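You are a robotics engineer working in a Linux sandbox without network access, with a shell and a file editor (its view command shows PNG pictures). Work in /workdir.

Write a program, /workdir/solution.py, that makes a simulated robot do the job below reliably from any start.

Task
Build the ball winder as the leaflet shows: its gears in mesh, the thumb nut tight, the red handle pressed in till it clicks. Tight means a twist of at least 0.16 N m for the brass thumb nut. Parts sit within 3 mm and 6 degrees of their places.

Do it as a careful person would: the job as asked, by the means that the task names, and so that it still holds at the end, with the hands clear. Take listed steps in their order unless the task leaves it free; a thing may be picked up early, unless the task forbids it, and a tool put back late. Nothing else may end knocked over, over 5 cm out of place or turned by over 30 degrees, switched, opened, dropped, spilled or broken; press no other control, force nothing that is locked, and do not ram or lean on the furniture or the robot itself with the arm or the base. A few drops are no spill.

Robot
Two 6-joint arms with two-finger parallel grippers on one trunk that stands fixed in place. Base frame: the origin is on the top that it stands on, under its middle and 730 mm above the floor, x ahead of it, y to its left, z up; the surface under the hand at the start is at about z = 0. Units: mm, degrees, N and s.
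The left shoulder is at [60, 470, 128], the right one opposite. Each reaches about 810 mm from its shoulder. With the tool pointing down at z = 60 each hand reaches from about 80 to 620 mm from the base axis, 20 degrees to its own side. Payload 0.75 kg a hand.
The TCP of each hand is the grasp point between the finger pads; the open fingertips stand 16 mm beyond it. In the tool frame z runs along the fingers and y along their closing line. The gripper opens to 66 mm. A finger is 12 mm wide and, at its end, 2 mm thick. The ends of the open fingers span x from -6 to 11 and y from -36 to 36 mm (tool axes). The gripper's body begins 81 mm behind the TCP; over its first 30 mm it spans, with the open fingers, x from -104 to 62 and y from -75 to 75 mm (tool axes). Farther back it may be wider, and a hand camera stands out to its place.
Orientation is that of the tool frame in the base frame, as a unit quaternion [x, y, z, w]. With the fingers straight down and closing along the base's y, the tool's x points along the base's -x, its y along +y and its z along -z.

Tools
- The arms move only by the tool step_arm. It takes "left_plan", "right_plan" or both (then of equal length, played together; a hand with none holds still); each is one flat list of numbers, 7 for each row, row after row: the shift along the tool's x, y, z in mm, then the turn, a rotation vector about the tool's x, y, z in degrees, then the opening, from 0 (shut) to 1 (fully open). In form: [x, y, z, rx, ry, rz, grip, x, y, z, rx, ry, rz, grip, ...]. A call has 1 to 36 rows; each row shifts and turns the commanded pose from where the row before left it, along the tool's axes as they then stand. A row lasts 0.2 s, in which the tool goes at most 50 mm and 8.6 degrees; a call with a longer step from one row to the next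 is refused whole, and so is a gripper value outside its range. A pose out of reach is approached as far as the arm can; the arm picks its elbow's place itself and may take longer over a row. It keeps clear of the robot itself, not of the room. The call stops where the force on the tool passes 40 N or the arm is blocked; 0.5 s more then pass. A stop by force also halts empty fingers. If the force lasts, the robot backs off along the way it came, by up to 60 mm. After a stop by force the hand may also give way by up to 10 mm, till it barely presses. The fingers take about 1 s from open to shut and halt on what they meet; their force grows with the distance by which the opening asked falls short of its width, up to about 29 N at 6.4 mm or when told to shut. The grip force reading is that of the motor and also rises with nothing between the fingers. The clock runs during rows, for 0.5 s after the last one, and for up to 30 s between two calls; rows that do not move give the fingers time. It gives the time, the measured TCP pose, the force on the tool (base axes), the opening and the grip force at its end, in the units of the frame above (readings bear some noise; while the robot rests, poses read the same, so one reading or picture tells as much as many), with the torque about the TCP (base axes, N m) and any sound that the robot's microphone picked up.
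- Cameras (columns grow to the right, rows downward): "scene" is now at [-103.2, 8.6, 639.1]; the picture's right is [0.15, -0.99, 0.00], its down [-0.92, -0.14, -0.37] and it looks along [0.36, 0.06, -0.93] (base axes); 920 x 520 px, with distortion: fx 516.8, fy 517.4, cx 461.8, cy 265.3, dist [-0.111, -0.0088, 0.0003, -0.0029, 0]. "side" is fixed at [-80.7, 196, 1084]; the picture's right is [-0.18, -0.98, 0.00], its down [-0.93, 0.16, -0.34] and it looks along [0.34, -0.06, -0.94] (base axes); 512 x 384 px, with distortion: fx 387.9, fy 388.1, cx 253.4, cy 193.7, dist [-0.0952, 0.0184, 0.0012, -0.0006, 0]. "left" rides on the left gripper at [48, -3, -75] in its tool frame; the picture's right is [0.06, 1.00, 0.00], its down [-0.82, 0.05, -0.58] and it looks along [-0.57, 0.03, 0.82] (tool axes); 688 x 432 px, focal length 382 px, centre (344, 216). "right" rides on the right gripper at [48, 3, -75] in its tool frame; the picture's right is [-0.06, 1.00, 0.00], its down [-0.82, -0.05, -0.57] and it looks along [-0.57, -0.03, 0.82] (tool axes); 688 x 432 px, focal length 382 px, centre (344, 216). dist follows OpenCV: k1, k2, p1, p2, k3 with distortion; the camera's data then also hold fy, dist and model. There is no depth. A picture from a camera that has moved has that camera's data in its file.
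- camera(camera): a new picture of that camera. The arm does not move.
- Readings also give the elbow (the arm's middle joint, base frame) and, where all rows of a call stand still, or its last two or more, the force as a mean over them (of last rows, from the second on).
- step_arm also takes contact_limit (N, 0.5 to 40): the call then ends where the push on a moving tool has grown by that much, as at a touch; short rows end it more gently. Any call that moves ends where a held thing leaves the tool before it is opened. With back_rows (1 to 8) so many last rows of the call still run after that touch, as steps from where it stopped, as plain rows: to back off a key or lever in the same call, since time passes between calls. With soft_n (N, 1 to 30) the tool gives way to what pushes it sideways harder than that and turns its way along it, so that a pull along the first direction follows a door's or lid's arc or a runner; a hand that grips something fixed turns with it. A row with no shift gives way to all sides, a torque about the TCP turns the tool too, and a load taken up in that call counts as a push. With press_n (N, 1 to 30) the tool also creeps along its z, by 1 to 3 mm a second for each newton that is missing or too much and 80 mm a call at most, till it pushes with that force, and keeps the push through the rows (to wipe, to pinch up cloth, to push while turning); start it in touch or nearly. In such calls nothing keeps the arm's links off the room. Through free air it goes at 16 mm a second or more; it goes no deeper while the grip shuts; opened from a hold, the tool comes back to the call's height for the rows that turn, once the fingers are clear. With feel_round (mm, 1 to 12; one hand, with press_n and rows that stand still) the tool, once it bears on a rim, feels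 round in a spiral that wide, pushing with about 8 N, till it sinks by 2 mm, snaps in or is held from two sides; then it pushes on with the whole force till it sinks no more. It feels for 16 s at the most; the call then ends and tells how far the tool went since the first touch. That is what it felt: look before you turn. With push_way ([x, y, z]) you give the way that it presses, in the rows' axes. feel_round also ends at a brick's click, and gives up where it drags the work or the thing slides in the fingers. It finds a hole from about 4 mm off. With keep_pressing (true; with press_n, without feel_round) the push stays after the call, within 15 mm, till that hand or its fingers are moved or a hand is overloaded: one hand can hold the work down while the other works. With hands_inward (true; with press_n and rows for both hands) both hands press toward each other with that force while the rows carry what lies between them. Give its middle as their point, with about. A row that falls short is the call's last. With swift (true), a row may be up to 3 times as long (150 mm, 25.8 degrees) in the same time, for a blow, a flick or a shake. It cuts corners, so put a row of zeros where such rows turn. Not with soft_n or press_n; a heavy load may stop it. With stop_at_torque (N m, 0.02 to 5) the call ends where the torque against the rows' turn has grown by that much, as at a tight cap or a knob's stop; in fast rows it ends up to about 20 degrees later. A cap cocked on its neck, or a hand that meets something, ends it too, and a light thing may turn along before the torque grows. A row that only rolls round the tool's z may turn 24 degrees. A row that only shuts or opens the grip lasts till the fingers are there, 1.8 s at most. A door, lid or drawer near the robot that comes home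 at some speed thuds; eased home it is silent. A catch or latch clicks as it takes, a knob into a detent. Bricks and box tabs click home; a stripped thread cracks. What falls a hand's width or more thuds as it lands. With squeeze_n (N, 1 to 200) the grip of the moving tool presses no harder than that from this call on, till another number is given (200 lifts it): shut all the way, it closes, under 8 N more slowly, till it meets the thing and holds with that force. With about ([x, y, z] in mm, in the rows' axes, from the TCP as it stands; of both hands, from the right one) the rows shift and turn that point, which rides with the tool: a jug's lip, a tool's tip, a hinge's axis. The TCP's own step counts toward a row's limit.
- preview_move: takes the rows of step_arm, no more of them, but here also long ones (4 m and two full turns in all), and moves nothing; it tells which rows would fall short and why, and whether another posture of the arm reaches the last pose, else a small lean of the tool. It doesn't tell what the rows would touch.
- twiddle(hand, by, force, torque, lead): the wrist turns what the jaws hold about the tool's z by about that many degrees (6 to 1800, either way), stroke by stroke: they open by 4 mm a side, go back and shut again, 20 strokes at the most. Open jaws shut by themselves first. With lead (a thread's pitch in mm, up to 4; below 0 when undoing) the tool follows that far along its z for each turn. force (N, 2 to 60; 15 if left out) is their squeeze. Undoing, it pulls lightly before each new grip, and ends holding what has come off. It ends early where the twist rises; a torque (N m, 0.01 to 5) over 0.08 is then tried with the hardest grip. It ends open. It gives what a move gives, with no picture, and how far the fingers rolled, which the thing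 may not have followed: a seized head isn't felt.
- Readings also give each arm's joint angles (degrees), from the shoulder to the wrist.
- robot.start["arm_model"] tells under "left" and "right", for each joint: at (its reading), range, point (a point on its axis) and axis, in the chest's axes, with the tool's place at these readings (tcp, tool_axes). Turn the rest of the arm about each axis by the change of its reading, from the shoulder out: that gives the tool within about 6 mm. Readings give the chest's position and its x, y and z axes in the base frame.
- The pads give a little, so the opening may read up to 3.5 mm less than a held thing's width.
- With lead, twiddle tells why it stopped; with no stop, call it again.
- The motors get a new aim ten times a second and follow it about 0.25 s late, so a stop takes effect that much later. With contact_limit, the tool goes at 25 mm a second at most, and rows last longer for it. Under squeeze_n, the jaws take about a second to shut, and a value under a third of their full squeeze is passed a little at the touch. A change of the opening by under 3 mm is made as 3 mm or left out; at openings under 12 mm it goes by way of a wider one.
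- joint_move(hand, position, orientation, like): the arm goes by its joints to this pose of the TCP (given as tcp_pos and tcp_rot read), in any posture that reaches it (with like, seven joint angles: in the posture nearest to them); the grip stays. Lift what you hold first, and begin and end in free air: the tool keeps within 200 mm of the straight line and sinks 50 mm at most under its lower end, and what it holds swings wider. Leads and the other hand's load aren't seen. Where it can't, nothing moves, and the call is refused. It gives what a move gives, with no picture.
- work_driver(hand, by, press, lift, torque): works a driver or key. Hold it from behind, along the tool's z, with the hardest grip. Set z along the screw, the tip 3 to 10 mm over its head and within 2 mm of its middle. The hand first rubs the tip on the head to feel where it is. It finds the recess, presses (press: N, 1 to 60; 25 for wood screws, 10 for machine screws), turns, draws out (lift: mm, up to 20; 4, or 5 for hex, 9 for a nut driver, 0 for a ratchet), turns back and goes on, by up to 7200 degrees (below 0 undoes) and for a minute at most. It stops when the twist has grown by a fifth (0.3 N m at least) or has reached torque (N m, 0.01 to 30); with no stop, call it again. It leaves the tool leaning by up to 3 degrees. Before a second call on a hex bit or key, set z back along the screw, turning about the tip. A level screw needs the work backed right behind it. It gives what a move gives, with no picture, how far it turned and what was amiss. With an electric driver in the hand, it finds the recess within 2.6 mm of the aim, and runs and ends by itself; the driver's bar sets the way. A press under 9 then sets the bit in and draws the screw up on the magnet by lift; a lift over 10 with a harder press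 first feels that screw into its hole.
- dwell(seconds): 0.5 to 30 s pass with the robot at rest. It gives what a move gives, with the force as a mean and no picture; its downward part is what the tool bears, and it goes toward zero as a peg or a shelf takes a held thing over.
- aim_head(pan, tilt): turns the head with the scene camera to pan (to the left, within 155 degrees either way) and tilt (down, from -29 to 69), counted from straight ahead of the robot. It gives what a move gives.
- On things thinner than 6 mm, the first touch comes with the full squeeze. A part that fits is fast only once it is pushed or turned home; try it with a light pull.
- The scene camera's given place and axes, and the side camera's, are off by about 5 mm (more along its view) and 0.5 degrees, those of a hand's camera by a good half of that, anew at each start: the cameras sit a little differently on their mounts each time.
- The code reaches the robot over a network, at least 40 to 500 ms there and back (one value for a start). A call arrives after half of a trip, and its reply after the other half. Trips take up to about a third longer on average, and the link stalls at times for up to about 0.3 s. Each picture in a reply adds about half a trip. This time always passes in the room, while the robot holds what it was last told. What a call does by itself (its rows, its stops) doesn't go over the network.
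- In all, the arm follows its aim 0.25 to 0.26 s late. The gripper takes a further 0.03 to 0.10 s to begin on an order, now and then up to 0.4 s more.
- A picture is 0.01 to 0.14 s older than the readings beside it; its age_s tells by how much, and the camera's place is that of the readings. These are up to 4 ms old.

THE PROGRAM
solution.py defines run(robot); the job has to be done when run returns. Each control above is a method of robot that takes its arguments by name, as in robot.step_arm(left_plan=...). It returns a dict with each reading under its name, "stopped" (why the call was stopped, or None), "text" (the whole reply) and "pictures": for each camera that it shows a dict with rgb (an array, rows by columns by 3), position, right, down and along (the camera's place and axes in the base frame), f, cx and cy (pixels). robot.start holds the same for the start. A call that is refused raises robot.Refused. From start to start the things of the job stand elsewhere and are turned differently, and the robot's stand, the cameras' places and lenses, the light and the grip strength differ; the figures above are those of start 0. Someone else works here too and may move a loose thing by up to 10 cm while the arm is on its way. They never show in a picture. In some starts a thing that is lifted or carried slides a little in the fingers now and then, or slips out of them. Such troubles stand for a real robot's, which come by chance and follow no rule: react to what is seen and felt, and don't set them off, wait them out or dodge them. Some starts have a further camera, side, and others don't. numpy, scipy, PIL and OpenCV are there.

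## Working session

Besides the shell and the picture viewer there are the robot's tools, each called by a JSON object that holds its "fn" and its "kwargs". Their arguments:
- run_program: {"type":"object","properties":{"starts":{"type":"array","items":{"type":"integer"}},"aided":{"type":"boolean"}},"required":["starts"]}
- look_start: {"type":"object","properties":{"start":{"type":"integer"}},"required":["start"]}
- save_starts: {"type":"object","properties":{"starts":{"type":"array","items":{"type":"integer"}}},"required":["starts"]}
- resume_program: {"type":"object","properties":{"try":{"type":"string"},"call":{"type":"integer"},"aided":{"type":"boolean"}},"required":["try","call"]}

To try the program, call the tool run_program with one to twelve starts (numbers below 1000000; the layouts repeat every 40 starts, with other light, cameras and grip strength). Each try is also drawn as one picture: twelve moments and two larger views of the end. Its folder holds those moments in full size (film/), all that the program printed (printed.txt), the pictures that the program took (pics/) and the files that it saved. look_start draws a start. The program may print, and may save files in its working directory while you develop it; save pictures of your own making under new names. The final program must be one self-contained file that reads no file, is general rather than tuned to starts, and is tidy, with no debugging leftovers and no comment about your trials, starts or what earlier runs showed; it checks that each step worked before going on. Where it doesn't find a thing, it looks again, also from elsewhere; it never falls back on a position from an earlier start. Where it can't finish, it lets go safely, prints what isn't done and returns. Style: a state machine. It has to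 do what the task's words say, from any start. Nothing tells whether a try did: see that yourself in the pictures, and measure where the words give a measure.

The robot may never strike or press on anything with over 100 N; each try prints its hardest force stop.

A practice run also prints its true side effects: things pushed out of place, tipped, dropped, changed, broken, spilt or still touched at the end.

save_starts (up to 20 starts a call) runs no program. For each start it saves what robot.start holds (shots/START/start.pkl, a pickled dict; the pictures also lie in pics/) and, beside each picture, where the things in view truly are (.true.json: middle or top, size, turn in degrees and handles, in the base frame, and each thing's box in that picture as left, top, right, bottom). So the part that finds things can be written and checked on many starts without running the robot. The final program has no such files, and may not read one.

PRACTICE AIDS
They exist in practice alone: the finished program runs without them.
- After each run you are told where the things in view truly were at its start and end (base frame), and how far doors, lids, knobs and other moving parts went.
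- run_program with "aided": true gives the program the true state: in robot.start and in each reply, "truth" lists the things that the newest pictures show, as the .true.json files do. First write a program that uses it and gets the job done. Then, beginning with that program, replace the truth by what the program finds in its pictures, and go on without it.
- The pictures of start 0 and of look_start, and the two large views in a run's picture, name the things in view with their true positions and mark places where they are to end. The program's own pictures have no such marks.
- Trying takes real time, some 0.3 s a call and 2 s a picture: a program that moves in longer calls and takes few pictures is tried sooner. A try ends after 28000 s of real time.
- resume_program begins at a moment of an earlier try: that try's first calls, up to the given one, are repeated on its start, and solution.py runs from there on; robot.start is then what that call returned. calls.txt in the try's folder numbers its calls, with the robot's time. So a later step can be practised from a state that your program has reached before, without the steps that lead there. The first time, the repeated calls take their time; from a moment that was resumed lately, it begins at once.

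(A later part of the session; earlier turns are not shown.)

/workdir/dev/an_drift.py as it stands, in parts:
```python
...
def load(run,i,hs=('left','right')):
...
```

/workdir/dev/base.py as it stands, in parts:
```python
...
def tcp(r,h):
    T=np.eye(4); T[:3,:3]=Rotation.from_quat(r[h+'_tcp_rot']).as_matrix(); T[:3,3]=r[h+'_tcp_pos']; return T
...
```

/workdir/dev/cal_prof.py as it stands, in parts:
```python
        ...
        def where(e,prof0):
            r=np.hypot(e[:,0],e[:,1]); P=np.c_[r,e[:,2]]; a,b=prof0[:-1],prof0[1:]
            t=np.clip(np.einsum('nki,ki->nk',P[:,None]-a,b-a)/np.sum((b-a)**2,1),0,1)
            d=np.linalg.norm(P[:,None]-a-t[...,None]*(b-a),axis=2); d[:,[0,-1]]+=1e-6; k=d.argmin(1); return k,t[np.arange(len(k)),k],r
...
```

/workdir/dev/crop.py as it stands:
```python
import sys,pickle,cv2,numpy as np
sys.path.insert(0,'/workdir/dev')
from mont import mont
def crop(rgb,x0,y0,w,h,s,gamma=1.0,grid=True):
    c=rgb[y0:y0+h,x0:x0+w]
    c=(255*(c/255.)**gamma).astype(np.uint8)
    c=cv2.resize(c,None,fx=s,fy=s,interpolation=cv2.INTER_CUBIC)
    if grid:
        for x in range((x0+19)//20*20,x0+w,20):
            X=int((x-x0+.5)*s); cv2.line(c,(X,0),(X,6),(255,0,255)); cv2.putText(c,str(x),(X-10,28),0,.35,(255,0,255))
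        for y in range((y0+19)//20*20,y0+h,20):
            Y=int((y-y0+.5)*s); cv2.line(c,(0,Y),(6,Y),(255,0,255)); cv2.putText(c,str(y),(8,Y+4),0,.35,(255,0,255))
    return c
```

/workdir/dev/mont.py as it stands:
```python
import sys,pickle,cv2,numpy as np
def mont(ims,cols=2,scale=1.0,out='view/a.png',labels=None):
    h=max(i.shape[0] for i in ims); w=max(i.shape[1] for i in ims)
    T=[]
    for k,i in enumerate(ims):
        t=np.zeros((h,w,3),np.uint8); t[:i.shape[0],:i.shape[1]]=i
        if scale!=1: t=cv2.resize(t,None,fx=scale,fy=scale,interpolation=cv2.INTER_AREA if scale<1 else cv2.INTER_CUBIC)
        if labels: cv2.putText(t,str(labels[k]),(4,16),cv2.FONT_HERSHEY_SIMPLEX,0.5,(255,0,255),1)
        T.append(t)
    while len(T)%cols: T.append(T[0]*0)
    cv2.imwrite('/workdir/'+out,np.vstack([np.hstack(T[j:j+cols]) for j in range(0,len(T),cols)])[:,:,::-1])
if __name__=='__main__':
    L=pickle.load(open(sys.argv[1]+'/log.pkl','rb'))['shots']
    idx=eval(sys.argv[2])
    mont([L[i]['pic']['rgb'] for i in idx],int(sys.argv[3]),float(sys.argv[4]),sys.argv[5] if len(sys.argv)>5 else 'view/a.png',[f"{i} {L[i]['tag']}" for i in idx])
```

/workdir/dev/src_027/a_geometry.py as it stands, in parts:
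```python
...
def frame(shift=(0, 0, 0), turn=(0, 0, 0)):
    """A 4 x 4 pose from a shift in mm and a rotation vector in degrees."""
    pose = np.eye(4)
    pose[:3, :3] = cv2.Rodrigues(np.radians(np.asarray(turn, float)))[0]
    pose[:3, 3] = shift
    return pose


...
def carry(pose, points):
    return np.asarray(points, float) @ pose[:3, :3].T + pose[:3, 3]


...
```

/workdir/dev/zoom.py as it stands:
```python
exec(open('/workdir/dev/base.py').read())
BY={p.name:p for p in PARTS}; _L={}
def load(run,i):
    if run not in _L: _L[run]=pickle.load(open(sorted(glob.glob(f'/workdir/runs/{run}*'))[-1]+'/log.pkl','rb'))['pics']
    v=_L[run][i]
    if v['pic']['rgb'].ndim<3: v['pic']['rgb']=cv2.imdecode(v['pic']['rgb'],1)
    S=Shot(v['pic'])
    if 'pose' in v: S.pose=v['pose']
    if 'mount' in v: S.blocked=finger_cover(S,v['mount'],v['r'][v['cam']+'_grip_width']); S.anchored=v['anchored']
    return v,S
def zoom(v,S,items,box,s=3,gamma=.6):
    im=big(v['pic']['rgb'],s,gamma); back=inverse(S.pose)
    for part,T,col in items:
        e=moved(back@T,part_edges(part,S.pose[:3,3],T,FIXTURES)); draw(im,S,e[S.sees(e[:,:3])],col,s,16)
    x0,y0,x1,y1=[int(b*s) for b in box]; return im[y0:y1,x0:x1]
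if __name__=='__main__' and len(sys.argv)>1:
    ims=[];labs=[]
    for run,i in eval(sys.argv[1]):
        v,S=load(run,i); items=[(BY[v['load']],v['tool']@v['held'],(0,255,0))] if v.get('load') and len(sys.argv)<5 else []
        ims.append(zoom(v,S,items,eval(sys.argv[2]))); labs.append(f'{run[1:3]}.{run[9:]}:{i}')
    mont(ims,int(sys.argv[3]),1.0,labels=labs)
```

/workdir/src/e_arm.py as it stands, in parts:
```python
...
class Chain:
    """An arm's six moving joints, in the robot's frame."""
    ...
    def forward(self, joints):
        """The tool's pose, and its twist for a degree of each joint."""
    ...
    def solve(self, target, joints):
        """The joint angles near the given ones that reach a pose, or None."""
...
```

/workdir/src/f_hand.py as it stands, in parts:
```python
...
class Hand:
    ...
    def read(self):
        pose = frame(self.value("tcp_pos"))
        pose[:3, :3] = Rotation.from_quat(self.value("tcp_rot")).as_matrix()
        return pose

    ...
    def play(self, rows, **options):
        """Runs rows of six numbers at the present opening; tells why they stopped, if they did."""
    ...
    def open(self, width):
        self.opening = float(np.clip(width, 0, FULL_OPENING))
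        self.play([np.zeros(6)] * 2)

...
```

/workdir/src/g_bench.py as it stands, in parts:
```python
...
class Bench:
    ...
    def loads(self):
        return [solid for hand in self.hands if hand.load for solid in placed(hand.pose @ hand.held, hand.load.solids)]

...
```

```bash
cd /workdir; cat dev/sum.sh dev/tr.sh dev/dbg.py; ls runs | tail -15
```

```text
#!/bin/bash
# sum.sh RUN : one line of states per try
for d in /workdir/runs/$1*; do echo "# $(basename $d) $(grep '^==' $d/trace.txt | tail -1)"; 
awk '/^==/{ if($2=="choose"){printf "\n  %s%s:",$6,$3} else if($2!="route"&&$2!="release"&&$2!="survey"&&$2!="find_winder") printf " %s",substr($2,1,4) substr($3,2,length($3)-2)} /SETBACK/{sub(/ *SETBACK/,""); printf " !!%s!!",$0} /LOOSE/{printf "~"} /heard/{n=split($0,a,"heard: "); printf " <%s>",a[2]} /Traceback/{printf " CRASH"} END{print ""}' $d/trace.txt; done
#!/bin/bash
# tr.sh RUNPREFIX [from-pattern] : compact trace
f=$(ls -d /workdir/runs/$1* | tail -1)/trace.txt
sed -n "/${2:-.}/,\$p" $f | grep -v "{} stops so far: [0-9]*, the hardest at [0-9]* N$" | sed 's/match_nea //; s/match_aga //; s/; the commanded pose is now the measured one//; s/  */ /g; s/\[ /[/g' | cut -c1-${3:-200}
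# instrumentation for development runs (exec'd after the sources)
import traceback, functools
LOG=[]; PICS=[]; _tf=open('trace.txt','w'); NCALL=[0]; CHECK={}; T0=time.time(); DEPTH=[0]
def say(*a): print(*a,file=_tf,flush=True)
_call=Bench.call; _pic=Bench.picture; _look=Hand.look
def call(self,name,**k):
    r=_call(self,name,**k); NCALL[0]+=1
    LOG.append((name,k,{a:b for a,b in r.items() if a not in('pictures',)},NCALL[0]))
    extra=[l for l in r['text'].split('\n') if not l.startswith(('t:','left_','right_','left joints','right joints','chest','head','truth','stops so far'))]
    if extra or r['stopped']: say(f'   [{NCALL[0]} t={r["t"]}]',name,{a:b for a,b in k.items() if 'plan' not in a},' / '.join(extra)[:400])
    return r
def picture(self,cam):
    r=self.robot.camera(camera=cam); NCALL[0]+=1; p=r['pictures'][cam]
    PICS.append(dict(cam=cam,pic=p,r={a:b for a,b in self.reading.items() if a not in('pictures','text')},truth=r.get('truth'),call=NCALL[0],poses={q.name:T for q,T in self.poses.items()},kit=self.kit,board=self.board,fits=[])); return p
def look(self):
    before=self.pose; s=_look(self); PICS[-1].update(pose=s.pose,mount=self.mount,anchored=s.anchored,load=self.load and self.load.name,held=self.held,tool=self.pose,blocked=s.blocked)
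    d=twist_of(inverse(before)@self.pose)
    say(f'   [{NCALL[0]}] pic {len(PICS)-1} {self.side[0]} {"" if s.anchored else "LOOSE"} d={np.linalg.norm(d[:3]):.1f}/{np.linalg.norm(d[3:]):.1f} at',self.pose[:3,3].round(1),'w',self.width); return s
_over=Bench.overview
def overview(self,*a,**k):
    s=_over(self,*a,**k)
    if s is not None: PICS[-1].update(pose=s.pose,board=self.board)
    say(f'   [{NCALL[0]}] pic {len(PICS)-1} overview',s is not None,twist_of(inverse(self.board))[[0,1,5]].round(1)); return s
Bench.call=call; Bench.picture=picture; Hand.look=look; Bench.overview=overview
def note(part,s,tag=''):
    if s.pose is None: say('     ',tag,part.name,'none'); return
    PICS[-1]['fits'].append((part.name,s.pose,s.quality))
    say('     ',tag,part.name,'q%.2f'%s.quality,s.pose[:3,3].round(1),'tilt %.1f'%angle_between(s.pose[:3,2],UP),'yaw %.1f'%bearing(s.pose[:3,0]))
def _noting(name,partof):
    f=globals()[name]
    def g(*a,**k):
        DEPTH[0]+=1
        try: s=f(*a,**k)
        finally: DEPTH[0]-=1
        if not DEPTH[0]: note(partof(a),s,name[:9])
        return s
    globals()[name]=g
_noting('match_near',lambda a:a[0]); _noting('match_again',lambda a:a[0]); _noting('match_lying',lambda a:a[0]); _noting('match_loop',lambda a:GUIDE); _noting('find_part',lambda a:a[0]); _noting('find_crank_hole',lambda a:WHEEL)
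_glide=Hand.glide; VERBOSE=[False]
def glide(self,*t,**k):
    s=_glide(self,*t,**k)
    if VERBOSE[0] or STATE[0] in('enter','lower','press'):
        pt=self.held[:3,3] if self.load else np.zeros(3)
        say(f'   [{NCALL[0]}] glide to',carry(t[-1],pt).round(1),'miss',(carry(self.pose,pt)-carry(t[-1],pt)).round(1),(t[-1][:3,:3]@turn_of(inverse(t[-1])@self.pose)).round(1),'F',self.value('force'))
    return s
Hand.glide=glide
_roll=Hand.roll
def roll(self,a,*x,**k):
    s=_roll(self,a,*x,**k)
    if a>0 or a>-100: say(f'   [{NCALL[0]}] roll {a:.0f} Tz',self.value('torque')[2],'j6',self.joints[5].round(),'F',self.value('force'))
    return s
Hand.roll=roll
_push=Hand.push
def push(self,*x,**k):
    _push(self,*x,**k); say(f'   [{NCALL[0]}] push',x,k,'tcp',self.pose[:3,3].round(1),'tilt %.1f'%tilt_of(self.pose),'F',self.value('force'),'T',self.value('torque'))
Hand.push=push
_settle=Hand.settle
def settle(self,T,**k):
    n=NCALL[0]; _settle(self,T,**k)
    say(f'   [{NCALL[0]}] settle {NCALL[0]-n}x',twist_of(inverse(T)@self.pose)[:3].round(1),'F',self.value('force'))
Hand.settle=settle
STATE=['']
def freeze(job):
    def enc(v):
        if isinstance(v,Part): return ('@part',v.name)
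        if isinstance(v,Hand): return ('@hand',v.side)
        if isinstance(v,Hold): return ('@hold',tuple(v))
        if isinstance(v,Grasp): return ('@grasp',[enc(x) for x in v])
        if isinstance(v,list): return [enc(x) for x in v]
        if isinstance(v,dict): return ('@dict',[(enc(a),enc(b)) for a,b in v.items()])
        return v
    b=job.bench
    return pickle.dumps(dict(job=enc({k:v for k,v in vars(job).items() if k!='bench'}),kit=b.kit,board=b.board,poses=enc(b.poses),start=START[0],
        hands=[(enc({k:v for k,v in vars(h).items() if k not in('bench','chain','drift')}),{k:v for k,v in vars(h.drift).items() if k!='chain'}) for h in b.hands]))
def thaw(job,blob):
    b=job.bench; d=pickle.loads(blob); holds=list(TOP_HOLDS.values())+sum(SIDE_HOLDS.values(),[])
    def dec(v):
        if isinstance(v,tuple) and len(v)==2 and isinstance(v[0],str):
            if v[0]=='@part': return [p for p in PARTS if p.name==v[1]][0]
            if v[0]=='@hand': return getattr(b,v[1])
            if v[0]=='@hold': return min(holds,key=lambda h:np.abs(np.array(h)[:4]-v[1][:4]).sum())
            if v[0]=='@grasp': return Grasp(*[dec(x) for x in v[1]])
            if v[0]=='@dict': return {dec(a):dec(c) for a,c in v[1]}
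        if isinstance(v,list): return [dec(x) for x in v]
        return v
    vars(job).update(dec(d['job'])); b.kit=d['kit']; b.board=d.get('board',np.eye(4)); b.placed=True; b.poses=dec(d['poses'])
    for h,(a,c) in zip(b.hands,d['hands']): vars(h).update(dec(a)); vars(h.drift).update(c)
START=[None]; STOP=[None]
def _state(name):
    f=getattr(Job,name)
    @functools.wraps(f)
    def g(self):
        if STOP[0] and STOP[0](self,name): raise KeyboardInterrupt
        STATE[0]=name; CHECK[(NCALL[0],name)]=freeze(self)
        say(f'== {name} [{NCALL[0]}] t={self.bench.reading["t"]} real={time.time()-T0:.0f}',self.todo[0].name if self.todo else '',self.grasp.hand.side if self.grasp else '')
        try: return f(self)
        except Setback as e: say('   SETBACK',e); raise
    setattr(Job,name,g)
import inspect
for _n,_f in list(vars(Job).items()):
    if inspect.isfunction(_f) and not _n.startswith('_') and _n not in('run','let_go','regrip') and _f.__code__.co_argcount==1: _state(_n)
def save():
    for p in PICS: p['pic']=dict(p['pic'],rgb=cv2.imencode('.jpg',p['pic']['rgb'],[cv2.IMWRITE_JPEG_QUALITY,96 if len(PICS)<170 else 90,cv2.IMWRITE_JPEG_SAMPLING_FACTOR,cv2.IMWRITE_JPEG_SAMPLING_FACTOR_444])[1]); p.pop('blocked',None)
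    pickle.dump(dict(log=LOG,pics=PICS,check=CHECK),open('log.pkl','wb'))
def dev_run(robot,resume=None,then=None):
    try:
        if resume:
            run_,call_,name=resume; blob=pickle.load(open(glob.glob(f'/workdir/runs/{run_}*/log.pkl')[0],'rb'))['check'][(call_,name)]
            START[0]=pickle.loads(blob)['start']
            class R:
                start=START[0]; Refused=robot.Refused
                def camera(s,camera): return dict(pictures={camera:START[0]['pictures'][camera]})
            job=Job(R()); job.bench.robot=robot; job.bench.reading=robot.start; thaw(job,blob); NCALL[0]=call_; del PICS[:]
            if then: then(job)
            else: job.run(getattr(job,name))
        else:
            START[0]=dict(robot.start,pictures={k:dict(v,rgb=v['rgb'][:8,:8]) for k,v in robot.start['pictures'].items()})
            Job(robot).run()
    except KeyboardInterrupt: pass
    except Exception: say(traceback.format_exc()); print(traceback.format_exc()[-600:])
    finally: save()
027_start4
027_start6
027_start7
028_start104
028_start106
028_start108
028_start109
028_start110
028_start111
028_start113
028_start114
028_start115
028_start116
028_start118
028_start119
```

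```bash
cd /workdir; dev/tr.sh 028_start109 "^== screw" 170 | head -120
```

```text
== screw [165] t=300.9 real=406 thumb nut right
 [166] roll 110 Tz 0.0 j6 157.0 F [0.5, -0.9, 4.7]
 [169] pic 48 r d=0.9/0.4 at [1.1 -76.2 93.8] w 38.4
 thumb nut q0.75 [0.1 -74.7 76. ] tilt 0.2 yaw -60.0
 [173] settle 4x [-0.7 1.2 -1.4] F [2.7, 10.4, -2.9]
 [175] roll 311 Tz 0.08 j6 157.0 F [2.2, 10.2, -1.2]
 [179] settle 2x [-0.4 -0.4 -0.1] F [2.6, 12.9, -2.3]
 [181] roll 310 Tz -0.03 j6 157.0 F [0.4, 4.4, -4.1]
 [184] pic 49 r LOOSE d=0.0/0.0 at [-0.6 -78.1 94. ] w 38.1
 thumb nut q0.62 [-0.9 -79.6 75.4] tilt 0.7 yaw -60.0
 [186] settle 2x [-0.8 0.9 -0.4] F [4.3, 12.6, -0.6]
 [188] roll 309 Tz -0.02 j6 158.0 F [1.8, 6.5, 0.2]
 [192] settle 2x [-1.1 0.6 -0.3] F [3.1, 11.5, -2.7]
 [194] roll 310 Tz -0.01 j6 157.0 F [-2.2, -2.0, -7.7]
 [197] pic 50 r LOOSE d=0.0/0.0 at [-0.5 -78.4 93.7] w 38.1
 thumb nut q0.54 [-0.8 -79.8 74.5] tilt 1.1 yaw -60.0
 [200] settle 3x [0.8 -0.7 -1.9] F [-2.8, -9.8, -2.9]
 [202 t=376.1] step_arm {'stop_at_torque': 0.12} stopped in row 4 (right hand): the held thing left the tool
 [202] roll 310 Tz 0.01 j6 -85.0 F [0.2, -0.3, -1.0]
 [204] roll -68 Tz -0.03 j6 -152.0 F [0.4, -2.9, -1.0]
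 [205] pic 51 r LOOSE d=0.0/0.0 at [12.9 -75.8 97.3] w 39.1
 thumb nut q0.04 [0.1 -74.7 74.1] tilt 0.0 yaw -60.0
 SETBACK the thumb nut does not show on its post
== recover [205] t=379.8 real=518 thumb nut right
== survey [207] t=383.4 real=520 thumb nut right
 [211] pic 52 overview True [-2.8 -6.5 -1.1]
 find_part thumb nut q0.93 [-0.4 -74.6 73.2] tilt 0.2 yaw 0.0
 find_part handle q0.85 [84.9 -109.2 11.1] tilt 80.3 yaw 25.4
 find_part yarn guide q0.88 [103.2 253.5 10.8] tilt 0.4 yaw -0.2
== search [211] t=395.3 real=530 thumb nut right
 [214] pic 53 r d=0.5/0.4 at [5. -77.8 129.1] w 66.0
 find_part thumb nut q0.44 [-14.7 -69.7 52.6] tilt 24.2 yaw 76.7
 [217] pic 54 r d=0.3/0.1 at [-7.7 -74.9 133.7] w 66.0
 find_part thumb nut q0.96 [0.3 -74.2 71.7] tilt 0.3 yaw -0.0
== choose [217] t=418.4 real=550 thumb nut right
== approach [217] t=418.4 real=551 thumb nut right
 [220] pic 55 r d=0.5/0.2 at [-0.3 -74.6 145.5] w 46.9
 match_lyi thumb nut q0.56 [-0.1 -74.6 71.8] tilt 0.3 yaw 0.0
 [222] settle 1x [-0.6 -1. 0.5] F [-1.1, -11.3, -0.2]
 [223] pic 56 r d=0.0/0.1 at [0.7 -74.3 113.3] w 46.9
 match_lyi thumb nut q0.66 [-0.2 -74.5 72.3] tilt 0.3 yaw -0.0
== take [223] t=428.3 real=560 thumb nut right
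 [228] settle 3x [-0.5 -0.2 -0. ] F [4.1, 13.2, -1.1]
== screw [229] t=436.8 real=567 thumb nut right
 [230] roll 150 Tz 0.08 j6 153.0 F [2.2, 10.7, -0.4]
 [233] pic 57 r d=0.8/0.3 at [-0.5 -76.4 91.9] w 38.4
 thumb nut q0.68 [0.3 -74.8 72.1] tilt 0.1 yaw -0.0
 [235] settle 2x [1.1 -0. -0.9] F [1.9, 5.5, 2.4]
 [238] roll 310 Tz 0.12 j6 154.0 F [1.5, 7.0, 5.2]
 [241] settle 1x [-0.2 -1. -1.4] F [-2.7, -8.5, -3.9]
 [244] roll 310 Tz 0.0 j6 154.0 F [-1.6, -10.9, -1.7]
 [247] pic 58 r d=0.1/0.1 at [0.5 -73.5 92.8] w 38.8
 thumb nut q0.61 [0.3 -74.8 70.4] tilt 0.2 yaw -0.0
 [249] settle 2x [-0.5 0.2 0.7] F [0.4, -1.2, -6.8]
 [251 t=494.1] step_arm {'stop_at_torque': 0.12} stopped in row 7 (right hand): the torque grew by the amount asked
 [251] roll 309 Tz -0.2 j6 -110.0 F [-0.1, -1.9, 0.5]
 [253] roll -46 Tz 0.01 j6 -156.0 F [0.2, 2.7, 0.2]
 [254] pic 59 r d=0.2/0.0 at [-0.6 -74.5 89.2] w 38.1
 thumb nut q0.63 [0.3 -74.8 70.7] tilt 0.2 yaw -0.0
 [254] settle 0x [-0.3 -0.5 1.1] F [0.2, 2.7, 0.2]
== tighten [255] t=499.0 real=662 thumb nut right
 [256] roll 5 Tz 0.26 j6 -153.0 F [1.5, 1.3, 0.4]
 [257] roll 5 Tz 0.31 j6 -148.0 F [1.7, 1.6, -1.1]
 [258] roll 5 Tz 0.27 j6 -142.0 F [1.0, 1.7, 0.9]
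 [259] roll 5 Tz 0.13 j6 -137.0 F [1.0, 2.7, 0.3]
 [260] roll 5 Tz 0.33 j6 -132.0 F [1.1, 1.8, 0.2]
 [261] roll 5 Tz 0.34 j6 -128.0 F [1.4, 2.0, 0.8]
== release [261] t=508.2 real=681 thumb nut right
== verify [263] t=513.1 real=686 thumb nut right
 [264] pic 60 r d=0.1/0.1 at [-0.9 -75.9 130.8] w 45.6
 thumb nut q0.90 [0.2 -74.7 70.8] tilt 0.3 yaw -28.2
 [267] pic 61 r d=0.9/0.1 at [0.4 -107. 150.8] w 65.6
 crank wheel q0.73 [-0.5 -74.9 39. ] tilt 0.4 yaw -3.6
 find_cran crank wheel q0.37 [-0.5 -74.9 39. ] tilt 0.4 yaw -123.6
== survey [267] t=521.1 real=693 handle right
 [270] pic 62 overview True [-3. -6.6 -1.2]
 find_part handle q0.86 [85.4 -108.9 10.7] tilt 80.0 yaw 25.3
 find_part yarn guide q0.90 [103. 253.8 10.8] tilt 0.4 yaw -0.2
== choose [270] t=528.0 real=699 handle right
== approach [270] t=528.0 real=708 handle right
 [273] pic 63 r d=0.8/0.2 at [95.2 -135.6 82.6] w 31.6
 match_lyi handle q0.89 [82.9 -109.5 15.1] tilt 85.1 yaw 27.9
 [274] settle 0x [-1.1 -0.5 -0.5] F [1.0, 1.7, 4.4]
 [275] pic 64 r d=0.2/0.0 at [97. -134.7 51.9] w 31.6
 match_lyi handle q0.84 [83.1 -110. 15.9] tilt 86.2 yaw 27.9
== take [275] t=544.8 real=727 handle right
 [277] settle 0x [-0.7 0.2 -1.1] F [0.6, 1.8, 4.2]
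 [280] pic 65 r d=0.1/0.1 at [96.7 -139.4 58.7] w 10.5
 handle q0.76 [82.7 -113.5 44.4] tilt 86.2 yaw 28.0
== route [280] t=554.4 real=735 handle right
== hand_over [280] t=554.4 real=735 handle right
 [284] pic 66 r d=2.2/0.3 at [71.9 -41.3 180.7] w 10.5
 handle q0.72 [82.9 -48.1 150.9] tilt 44.6 yaw -137.2
 [289] settle 2x [-2.6 2.6 -1.2] F [1.0, -10.2, 0.2]
 [290] pic 67 l d=1.4/0.1 at [28.2 7.5 229.4] w 44.5
 handle q0.77 [81.6 -47.4 151.7] tilt 45.1 yaw -137.1
 [293] settle 2x [-1.9 1. -1.9] F [2.3, -11.8, -0.7]
 [294] pic 68 l d=0.3/0.0 at [35.1 -4.5 214.3] w 44.5
 handle q0.77 [81.6 -47.6 151.6] tilt 45.2 yaw -137.2
 [300] settle 5x [-1.8 1.3 -1. ] F [0.4, -14.1, 0.2]
 [307] pic 69 l d=0.2/0.1 at [46.4 -18.1 199.4] w 17.3
 handle q0.85 [82.8 -48. 152. ] tilt 45.2 yaw -137.1
== route [307] t=601.4 real=787 handle left
== sight [307] t=601.4 real=787 handle left
 [311] pic 70 l d=0.3/0.1 at [-35.3 -112. 130. ] w 17.3
 handle q0.60 [-34.7 -110.1 63. ] tilt 1.1 yaw -120.9
 crank wheel q0.82 [-0.3 -74.7 39. ] tilt 0.5 yaw -123.4
 find_cran crank wheel q0.75 [-0.3 -74.7 39. ] tilt 0.5 yaw -123.4
== enter [311] t=608.4 real=796 handle left
 [312] glide to [-20.7 -105.6 57.6] miss [1.7 0.3 0.9] [0.3 -0.3 0.2] F [2.0, -22.4, 1.8]
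 [313] glide to [-20.7 -105.6 55.5] miss [0.3 0.2 0.8] [0.2 0.1 0.3] F [0.8, -22.3, 3.0]
 [314] glide to [-20.7 -105.6 53.3] miss [0.8 -0.2 -3.2] [-0.1 -0.1 0. ] F [1.7, -19.5, 1.7]
 [315] glide to [-20.7 -105.6 47.1] miss [2.4 -0.5 1.8] [-0.2 -0.3 0. ] F [1.4, -4.6, 8.5]
 [316] glide to [-20.7 -105.6 45.9] miss [2.4 -0.5 2.7] [-0.2 -0.1 0.1] F [1.7, -1.9, 8.3]
 [317] glide to [-20.7 -105.6 45.6] miss [0.9 -0.1 -3.8] [0.3 -0.1 0. ] F [1.6, 7.8, 2.3]
== press [317] t=617.9 real=812 handle left
 [318] glide to [-20.7 -105.6 40.1] miss [0. 0.5 1.4] [0.3 0.1 -0. ] F [3.2, -20.0, 2.0]
 [319] push (10, 8) {'push_way': [0.23051686175622418, 0.019051065079278208, 0.9728818188070981]} tcp [-19.5 -109.5 107.3] tilt 15.8 F [3.7, -12.2, 12.8] T [0.58, -0.02, 
 [320] push (16, 8) {'push_way': [0.27180990194623916, 0.023555576525621034, 0.9620626341452627]} tcp [-18.8 -111.3 106.8] tilt 17.4 F [4.2, -6.2, 19.8] T [0.6, -0.03, 0.
 [321] push (22, 8) {'push_way': [0.29792595169825514, 0.02502227052531647, 0.9542609775540687]} tcp [-18.4 -111.6 106.4] tilt 18.4 F [4.0, -3.6, 25.1] T [0.67, -0.01, 0.
```

```bash
cd /workdir; cat dev/calls.py; python3 dev/calls.py 028_start109 "[(164,204)]" | cut -c1-200
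```

```text
exec(open('/workdir/dev/base.py').read())
run=sorted(glob.glob(f'/workdir/runs/{sys.argv[1]}*'))[-1]; D=pickle.load(open(run+'/log.pkl','rb'))
for name,k,r,n in D['log']:
    if any(a<=n<=b for a,b in eval(sys.argv[2])) and name=='step_arm':
        side='left' if 'left_plan' in k else 'right'; rows=np.reshape(k[side+'_plan'],(-1,7))
        P=[p for p in D['pics'] if p['call']<n and p['cam']==side and 'tool' in p][-1]
        T=P['tool']@inverse(tcp(P['r'],side))@tcp(r,side); w=r[side+'_grip_width']
        print(n,side[0],len(rows),'sum',rows[:,:3].sum(0).round(1),'tcp',T[:3,3].round(1),'tilt %.0f'%tilt_of(T),'tips',carry(T,[(3,w/2,16),(3,-w/2,16)]).round(1).tolist(),'w',w,'F',r[side+'_force'],(r['stopped'] or '')[:20])
164 r 4 sum [ 1.  -0.1  2. ] tcp [  1.8 -74.2  95.4] tilt 2 tips [[-6.7, -64.4, 79.3], [6.2, -86.4, 79.3]] w 25.5 F [1.5, 7.8, 11.0] 
166 r 8 sum [0. 0. 0.] tcp [ -0.6 -75.9  94.9] tilt 2 tips [[11.9, -70.4, 79.3], [-13.1, -75.2, 78.5]] w 25.5 F [0.5, -0.9, 4.7] 
167 r 2 sum [0. 0. 0.] tcp [  0.5 -75.7  94.8] tilt 2 tips [[19.4, -69.1, 79.6], [-18.3, -76.0, 78.1]] w 38.4 F [0.6, -3.1, 1.6] 
168 r 17 sum [0. 0. 0.] tcp [  1.  -75.9  93.9] tilt 2 tips [[18.3, -85.6, 78.4], [-11.4, -61.2, 77.7]] w 38.4 F [0.7, 3.5, 2.4] 
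170 r 2 sum [ 3.5 -3.  -4.6] tcp [  0.5 -73.3  99.2] tilt 1 tips [[17.3, -82.8, 83.0], [-12.6, -58.7, 83.4]] w 38.4 F [-3.3, -11.1, -2.3] 
171 r 2 sum [-5.3  1.7  7.2] tcp [  0.7 -76.   93.4] tilt 1 tips [[17.6, -85.9, 77.5], [-12.2, -61.7, 77.2]] w 38.4 F [0.0, -5.8, 1.2] 
172 r 2 sum [  2.4  -4.3 -18.7] tcp [ -0.3 -72.9  95.2] tilt 0 tips [[16.5, -82.5, 79.1], [-13.4, -58.4, 79.4]] w 38.4 F [1.8, 7.6, -2.3] 
173 r 2 sum [-3.2  2.8  0.8] tcp [  0.3 -75.7  97.1] tilt 0 tips [[17.0, -85.5, 81.2], [-12.6, -61.1, 81.1]] w 38.4 F [2.7, 10.4, -2.9] 
174 r 2 sum [0. 0. 0.] tcp [ -1.3 -75.7  97.1] tilt 0 tips [[10.6, -81.5, 81.1], [-9.4, -65.1, 81.1]] w 25.8 F [1.4, 6.6, -0.4] 
175 r 18 sum [0. 0. 0.] tcp [ -2.4 -78.5  96.5] tilt 1 tips [[9.8, -73.4, 80.4], [-15.6, -78.1, 80.5]] w 25.8 F [2.2, 10.2, -1.2] 
176 r 2 sum [0. 0. 0.] tcp [ -2.3 -77.3  97.5] tilt 0 tips [[16.3, -71.0, 81.5], [-21.9, -77.8, 81.5]] w 38.8 F [1.7, 11.4, -2.1] 
177 r 17 sum [0. 0. 0.] tcp [ -1.8 -77.6  97.5] tilt 0 tips [[14.8, -88.0, 81.6], [-14.6, -62.7, 81.5]] w 38.8 F [1.4, 5.9, -3.5] 
178 r 2 sum [ 7.5 -1.5 13.9] tcp [ -0.1 -71.2  95.3] tilt 0 tips [[16.6, -81.4, 79.3], [-12.8, -56.1, 79.4]] w 38.8 F [-3.7, -10.8, -0.6] 
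179 r 2 sum [ -6.5   3.4 -10.7] tcp [ -0.7 -74.4  95. ] tilt 0 tips [[15.9, -84.8, 78.9], [-13.5, -59.5, 79.0]] w 38.8 F [2.6, 12.9, -2.3] 
180 r 2 sum [0. 0. 0.] tcp [ -0.6 -74.6  95. ] tilt 0 tips [[11.0, -80.6, 79.0], [-8.3, -64.0, 79.0]] w 25.5 F [2.0, 11.7, 0.6] 
181 r 18 sum [0. 0. 0.] tcp [ -2.1 -76.2  94.5] tilt 0 tips [[9.6, -71.1, 78.4], [-15.2, -75.5, 78.6]] w 25.2 F [0.4, 4.4, -4.1] 
182 r 2 sum [0. 0. 0.] tcp [ -1.3 -77.3  94.5] tilt 1 tips [[16.8, -71.2, 78.3], [-20.7, -77.7, 78.6]] w 38.1 F [-0.1, 2.5, -4.9] 
183 r 17 sum [0. 0. 0.] tcp [ -0.7 -77.8  94.3] tilt 0 tips [[15.5, -88.2, 78.3], [-13.0, -63.0, 78.3]] w 38.1 F [0.2, 2.1, -5.0] 
185 r 2 sum [ 6.1 -3.7 10.5] tcp [  1.5 -72.   94.9] tilt 0 tips [[17.8, -82.2, 78.8], [-10.8, -57.1, 79.0]] w 38.1 F [-1.4, -11.2, -1.2] 
186 r 2 sum [ -7.    2.1 -11.1] tcp [  0.  -75.9  95.3] tilt 1 tips [[16.3, -86.3, 79.4], [-12.3, -61.2, 79.1]] w 38.1 F [4.3, 12.6, -0.6] 
187 r 2 sum [0. 0. 0.] tcp [  0.9 -77.1  95.1] tilt 1 tips [[12.3, -83.4, 79.2], [-6.5, -66.7, 79.0]] w 25.2 F [3.5, 12.7, 0.7] 
188 r 18 sum [0. 0. 0.] tcp [ -2.1 -76.7  94.3] tilt 0 tips [[9.9, -71.6, 78.4], [-14.9, -75.9, 78.3]] w 25.2 F [1.8, 6.5, 0.2] 
189 r 2 sum [0. 0. 0.] tcp [ -2.5 -77.2  94.9] tilt 0 tips [[15.8, -71.2, 79.0], [-21.7, -77.5, 78.8]] w 38.1 F [1.5, 9.4, -3.0] 
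190 r 17 sum [0. 0. 0.] tcp [ -2.9 -77.7  94.9] tilt 0 tips [[13.5, -87.9, 79.0], [-15.5, -63.2, 78.8]] w 38.1 F [0.7, 4.4, -2.5] 
191 r 2 sum [ 8.2 -0.4 12.1] tcp [  0.8 -71.6  94.6] tilt 0 tips [[17.3, -81.6, 78.6], [-11.8, -57.0, 78.6]] w 38.1 F [-2.6, -11.4, -1.6] 
192 r 2 sum [ -7.1   2.3 -10.5] tcp [ -0.3 -75.9  94.3] tilt 0 tips [[16.1, -86.0, 78.3], [-12.9, -61.3, 78.3]] w 38.1 F [3.1, 11.5, -2.7] 
193 r 2 sum [0. 0. 0.] tcp [  1.4 -77.1  94.2] tilt 1 tips [[12.9, -83.2, 78.3], [-6.2, -66.8, 78.1]] w 25.2 F [3.4, 11.9, 0.2] 
194 r 18 sum [0. 0. 0.] tcp [ -2.  -77.4  93.7] tilt 0 tips [[9.9, -72.4, 77.6], [-15.0, -76.6, 77.7]] w 25.2 F [-2.2, -2.0, -7.7] 
195 r 2 sum [0. 0. 0.] tcp [ -1.3 -78.5  93.6] tilt 1 tips [[16.8, -72.6, 77.4], [-20.7, -78.8, 77.7]] w 38.1 F [-0.9, -1.9, -6.1] 
196 r 17 sum [0. 0. 0.] tcp [ -0.4 -78.4  93.7] tilt 1 tips [[15.8, -88.8, 77.8], [-12.8, -63.7, 77.6]] w 38.1 F [0.3, 2.0, -3.1] 
198 r 2 sum [ 6.5 -3.5 11.1] tcp [  1.5 -72.   95.2] tilt 0 tips [[17.8, -82.2, 79.2], [-10.9, -57.2, 79.3]] w 38.1 F [-1.6, -11.8, -1.4] 
199 r 2 sum [-6.3  1.1 -9.8] tcp [ -1.7 -75.1  93.7] tilt 0 tips [[14.7, -85.3, 77.7], [-14.1, -60.3, 77.6]] w 38.1 F [4.1, 13.9, -0.4] 
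200 r 2 sum [4.  1.2 5.2] tcp [ -0.1 -73.5  95.8] tilt 0 tips [[16.2, -83.7, 79.8], [-12.5, -58.7, 79.9]] w 38.1 F [-2.8, -9.8, -2.9] 
201 r 2 sum [0. 0. 0.] tcp [  3.1 -74.6  96.4] tilt 0 tips [[13.7, -79.8, 80.4], [-3.5, -64.8, 80.4]] w 22.8 F [0.8, -6.7, 0.0] 
202 r 18 sum [0. 0. 0.] tcp [ 12.5 -75.9  97.6] tilt 1 tips [[15.7, -76.8, 81.6], [15.7, -76.8, 81.6]] w 0.0 F [0.2, -0.3, -1.0] stopped in row 4 (ri
203 r 2 sum [0. 0. 0.] tcp [ 13.9 -75.7  97.9] tilt 1 tips [[10.7, -95.2, 81.8], [23.5, -58.2, 82.1]] w 39.1 F [-0.1, -2.8, -1.0] 
204 r 6 sum [0. 0. 0.] tcp [ 12.7 -75.7  97.7] tilt 1 tips [[29.6, -86.4, 82.0], [0.4, -60.4, 81.4]] w 39.1 F [0.4, -2.9, -1.0] 
```

```bash
cd /workdir; cat dev/base.py; cat dev/off.py | head -40; cat > dev/an_play.py <<'E'
exec(open('/workdir/dev/base.py').read())
for run in sorted(glob.glob(f'/workdir/runs/{sys.argv[1]}*')):
    try: D=pickle.load(open(run+'/log.pkl','rb'))
    except Exception: continue
    start=pickle.loads(next(iter(D['check'].values())))['start']
    for side in('left','right'):
        ch=Chain(start['arm_model'][side],start); prev=None; out=[[] for _ in range(6)]; lastdir=np.zeros(6)
        def q_of(r):
            a=np.array(r[side+'_joint angles'])[ch.used]; e=ch.solve(tcp(r,side),a); return a if e is None else e
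        for name,k,r,n in D['log']:
            if name=='step_arm' and side+'_plan' in k and prev is not None:
                rows=np.reshape(k[side+'_plan'],(-1,7)); q0=q_of(prev); q1=q_of(r); dq=q1-q0
                if len(rows)<=3 and np.abs(rows[:,:3]).sum()>0 and not r['stopped'] and rows[0,6]>0.1:
                    T=ch.forward(q0)[0]
                    for row in rows: T=T@frame(row[:3],row[3:6])
                    qa=ch.solve(T,q0)
                    if qa is not None:
                        da=qa-q0; reach=np.linalg.norm((carry(T,(0,0,-100))-ch.points[0])[:2]); play=np.array([0.08,0.2+0.0019*reach,0.38,0.08,0.15,0.08])
                        for j in range(6):
                            if abs(da[j])>2*play[j] and abs(da[j]-dq[j])>0.4*play[j] and da[j]*lastdir[j]<0 and dq[j]*da[j]>0 and abs(dq[j])>0.05: out[j].append((da[j]-dq[j])*np.sign(da[j])/2/play[j])
                    lastdir=np.where(np.abs(dq)>0.05,np.sign(dq),0)
                elif np.abs(rows[:,:3]).sum()>0 and len(rows)<8: lastdir=np.where(np.abs(dq)>0.3,np.sign(dq),0)
                else: lastdir=np.zeros(6)
            prev=r
        print(run[-12:],side[0],' | '.join('%2d %5.2f±%.2f'%(len(o),np.median(o),np.std(o)) if o else '      -      ' for o in [out[0],out[1],out[2],out[4]]))
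E
python3 dev/an_play.py 028
```

```text
import numpy as np, cv2, pickle, sys, json, glob, time, os
from scipy.optimize import least_squares
np.set_printoptions(precision=2,suppress=True,linewidth=200)
sys.path.insert(0,'/workdir/dev')
from mont import mont
from crop import crop
for _f in sorted(glob.glob('/workdir/src/*.py')): exec(compile(open(_f).read(),_f,'exec'))
def tcp(r,h):
    T=np.eye(4); T[:3,:3]=Rotation.from_quat(r[h+'_tcp_rot']).as_matrix(); T[:3,3]=r[h+'_tcp_pos']; return T
def draw(rgb,shot,outl,col=(0,255,0),s=1,rad=14):
    im=rgb
    uv=shot.project(outl[:,:3])
    for u,v in uv:
        if -50<u<2000 and -50<v<2000: cv2.circle(im,(int(((u+.5)*s-.5)*16),int(((v+.5)*s-.5)*16)),rad,col,-1,cv2.LINE_AA,4)
    return im
def big(rgb,s=1,gamma=.75):
    return cv2.resize((255*(rgb/255.)**gamma).astype(np.uint8),None,fx=s,fy=s,interpolation=cv2.INTER_CUBIC)
def start(i): return pickle.load(open(f'/workdir/shots/{i}/start.pkl','rb'))
def truth(i): return {x['name']:x for f in glob.glob(f'/workdir/shots/{i}/pics/*.true.json') for x in json.load(open(f))['things']}
TN={'small gear':'small gear','crank wheel':'crank wheel','thumb nut':'brass thumb nut','spindle':'yarn spindle','handle':'crank handle','yarn guide':'yarn guide'}
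import sys,os; _a=sys.argv; sys.argv=sys.argv[:1]
exec(open('/workdir/dev/zoom.py').read()); sys.argv=_a
os.makedirs('/tmp/off',exist_ok=True); os.chdir('/tmp/off')
exec(open('/workdir/dev/dbg.py').read())
def revive(run,call,name,at=None):
    """The job as it stood when a state began, with the readings of call `at`."""
    d=pickle.load(open(glob.glob(f'/workdir/runs/{run}*/log.pkl')[0],'rb')); blob=d['check'][(call,name)]
    START[0]=pickle.loads(blob)['start']
    class R:
        start=START[0]; Refused=RuntimeError
        def camera(s,camera): return dict(pictures={camera:START[0]['pictures'][camera]})
    job=Job(R()); thaw(job,blob)
    job.bench.reading=[r for n,k,r,c in d['log'] if c<=(at or call)][-1]
    return job
028_start104 l       -       |  1  1.03±0.00 |  3  1.23±0.22 |  1  1.37±0.00
028_start104 r  2  1.90±0.21 |  2  1.03±0.01 |  2  1.04±0.33 |  1  0.98±0.00
028_start106 l  4  1.12±0.29 |  2  1.02±0.04 | 10  0.86±0.30 | 10  1.00±0.89
028_start106 r       -       |       -       |  1  1.17±0.00 |  1  1.69±0.00
028_start108 l       -       |  6  1.01±0.08 |  1  1.39±0.00 |  2  1.45±0.49
028_start108 r  1  0.34±0.00 |  6  0.98±0.11 |  8  0.84±0.27 |  2  0.37±0.08
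028_start109 l  6  1.21±1.01 |  8  0.93±0.12 |  8  0.98±0.14 |  5  0.63±0.37
028_start109 r  2  1.16±0.01 |  5  1.05±0.05 | 10  1.04±0.23 |  6  0.77±0.73
028_start110 l  1  1.81±0.00 |       -       |  4  0.85±0.06 |  2  0.94±0.27
028_start110 r  1  1.07±0.00 |       -       |  8  0.91±0.20 |  9  0.55±0.42
028_start111 l       -       |  4  0.97±0.06 |  2  0.94±0.15 |  1  0.90±0.00
028_start111 r  3  1.52±0.56 |  1  0.94±0.00 |  1  1.32±0.00 |  1  0.70±0.00
028_start113 l  1  1.09±0.00 |       -       |  4  1.02±0.09 |  2  0.99±0.04
028_start113 r       -       |  1  1.10±0.00 |  1  1.10±0.00 |  1  0.71±0.00
028_start114 l  5  1.24±1.39 |  1  0.99±0.00 |  3  0.95±0.16 |  3  1.59±0.14
028_start114 r  1  0.22±0.00 |  2  1.04±0.02 |  1  1.04±0.00 |  2  1.04±0.01
028_start115 l  6  0.90±0.61 |  4  1.04±0.03 |  8  1.06±0.16 |  9  0.87±0.54
028_start115 r  1  3.11±0.00 |  1  0.97±0.00 |       -       |       -      
028_start116 l       -       |  1  1.13±0.00 |  1  1.16±0.00 |  1 -0.36±0.00
028_start116 r  1  2.11±0.00 |  2  1.00±0.05 |  4  1.00±0.31 |  2  0.45±0.79
028_start118 l  2  1.08±0.44 |  2  1.02±0.06 |  1  1.08±0.00 |  5  0.84±0.57
028_start118 r  2  0.80±1.24 |  5  0.90±0.03 |  4  0.95±0.13 |  3  0.40±1.32
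028_start119 l  2  1.53±0.70 |  5  1.01±0.08 |  4  1.11±0.15 |  4  1.05±0.30
028_start119 r  2  1.32±0.27 |  4  0.88±0.07 |  5  0.93±0.14 |  2  1.81±0.78
```

```bash
cd /workdir; cp -r src dev/src_028; cat dev/ed.py; cat > /tmp/e1.py <<'E'
exec(open('/workdir/dev/ed.py').read())
E
grep -n "anchored" src/*.py
```

```text
def sub(p,a,b):
    p='/workdir/'+p; s=open(p).read(); assert s.count(a)==1,(p,a,s.count(a)); open(p,'w').write(s.replace(a,b))
def between(p,a,b,new):
    p='/workdir/'+p; s=open(p).read(); assert s.count(a)==1,(p,a,s.count(a)); i=s.index(a); j=s.index(b,i+1) if b else len(s); open(p,'w').write(s[:i]+new+s[j:])
src/b_edges.py:74:        self.anchored, self.blurred = False, {}
src/f_hand.py:240:        shot.anchored = fit.support > 0.6 and fit.count > 25
src/f_hand.py:241:        if shot.anchored:
```

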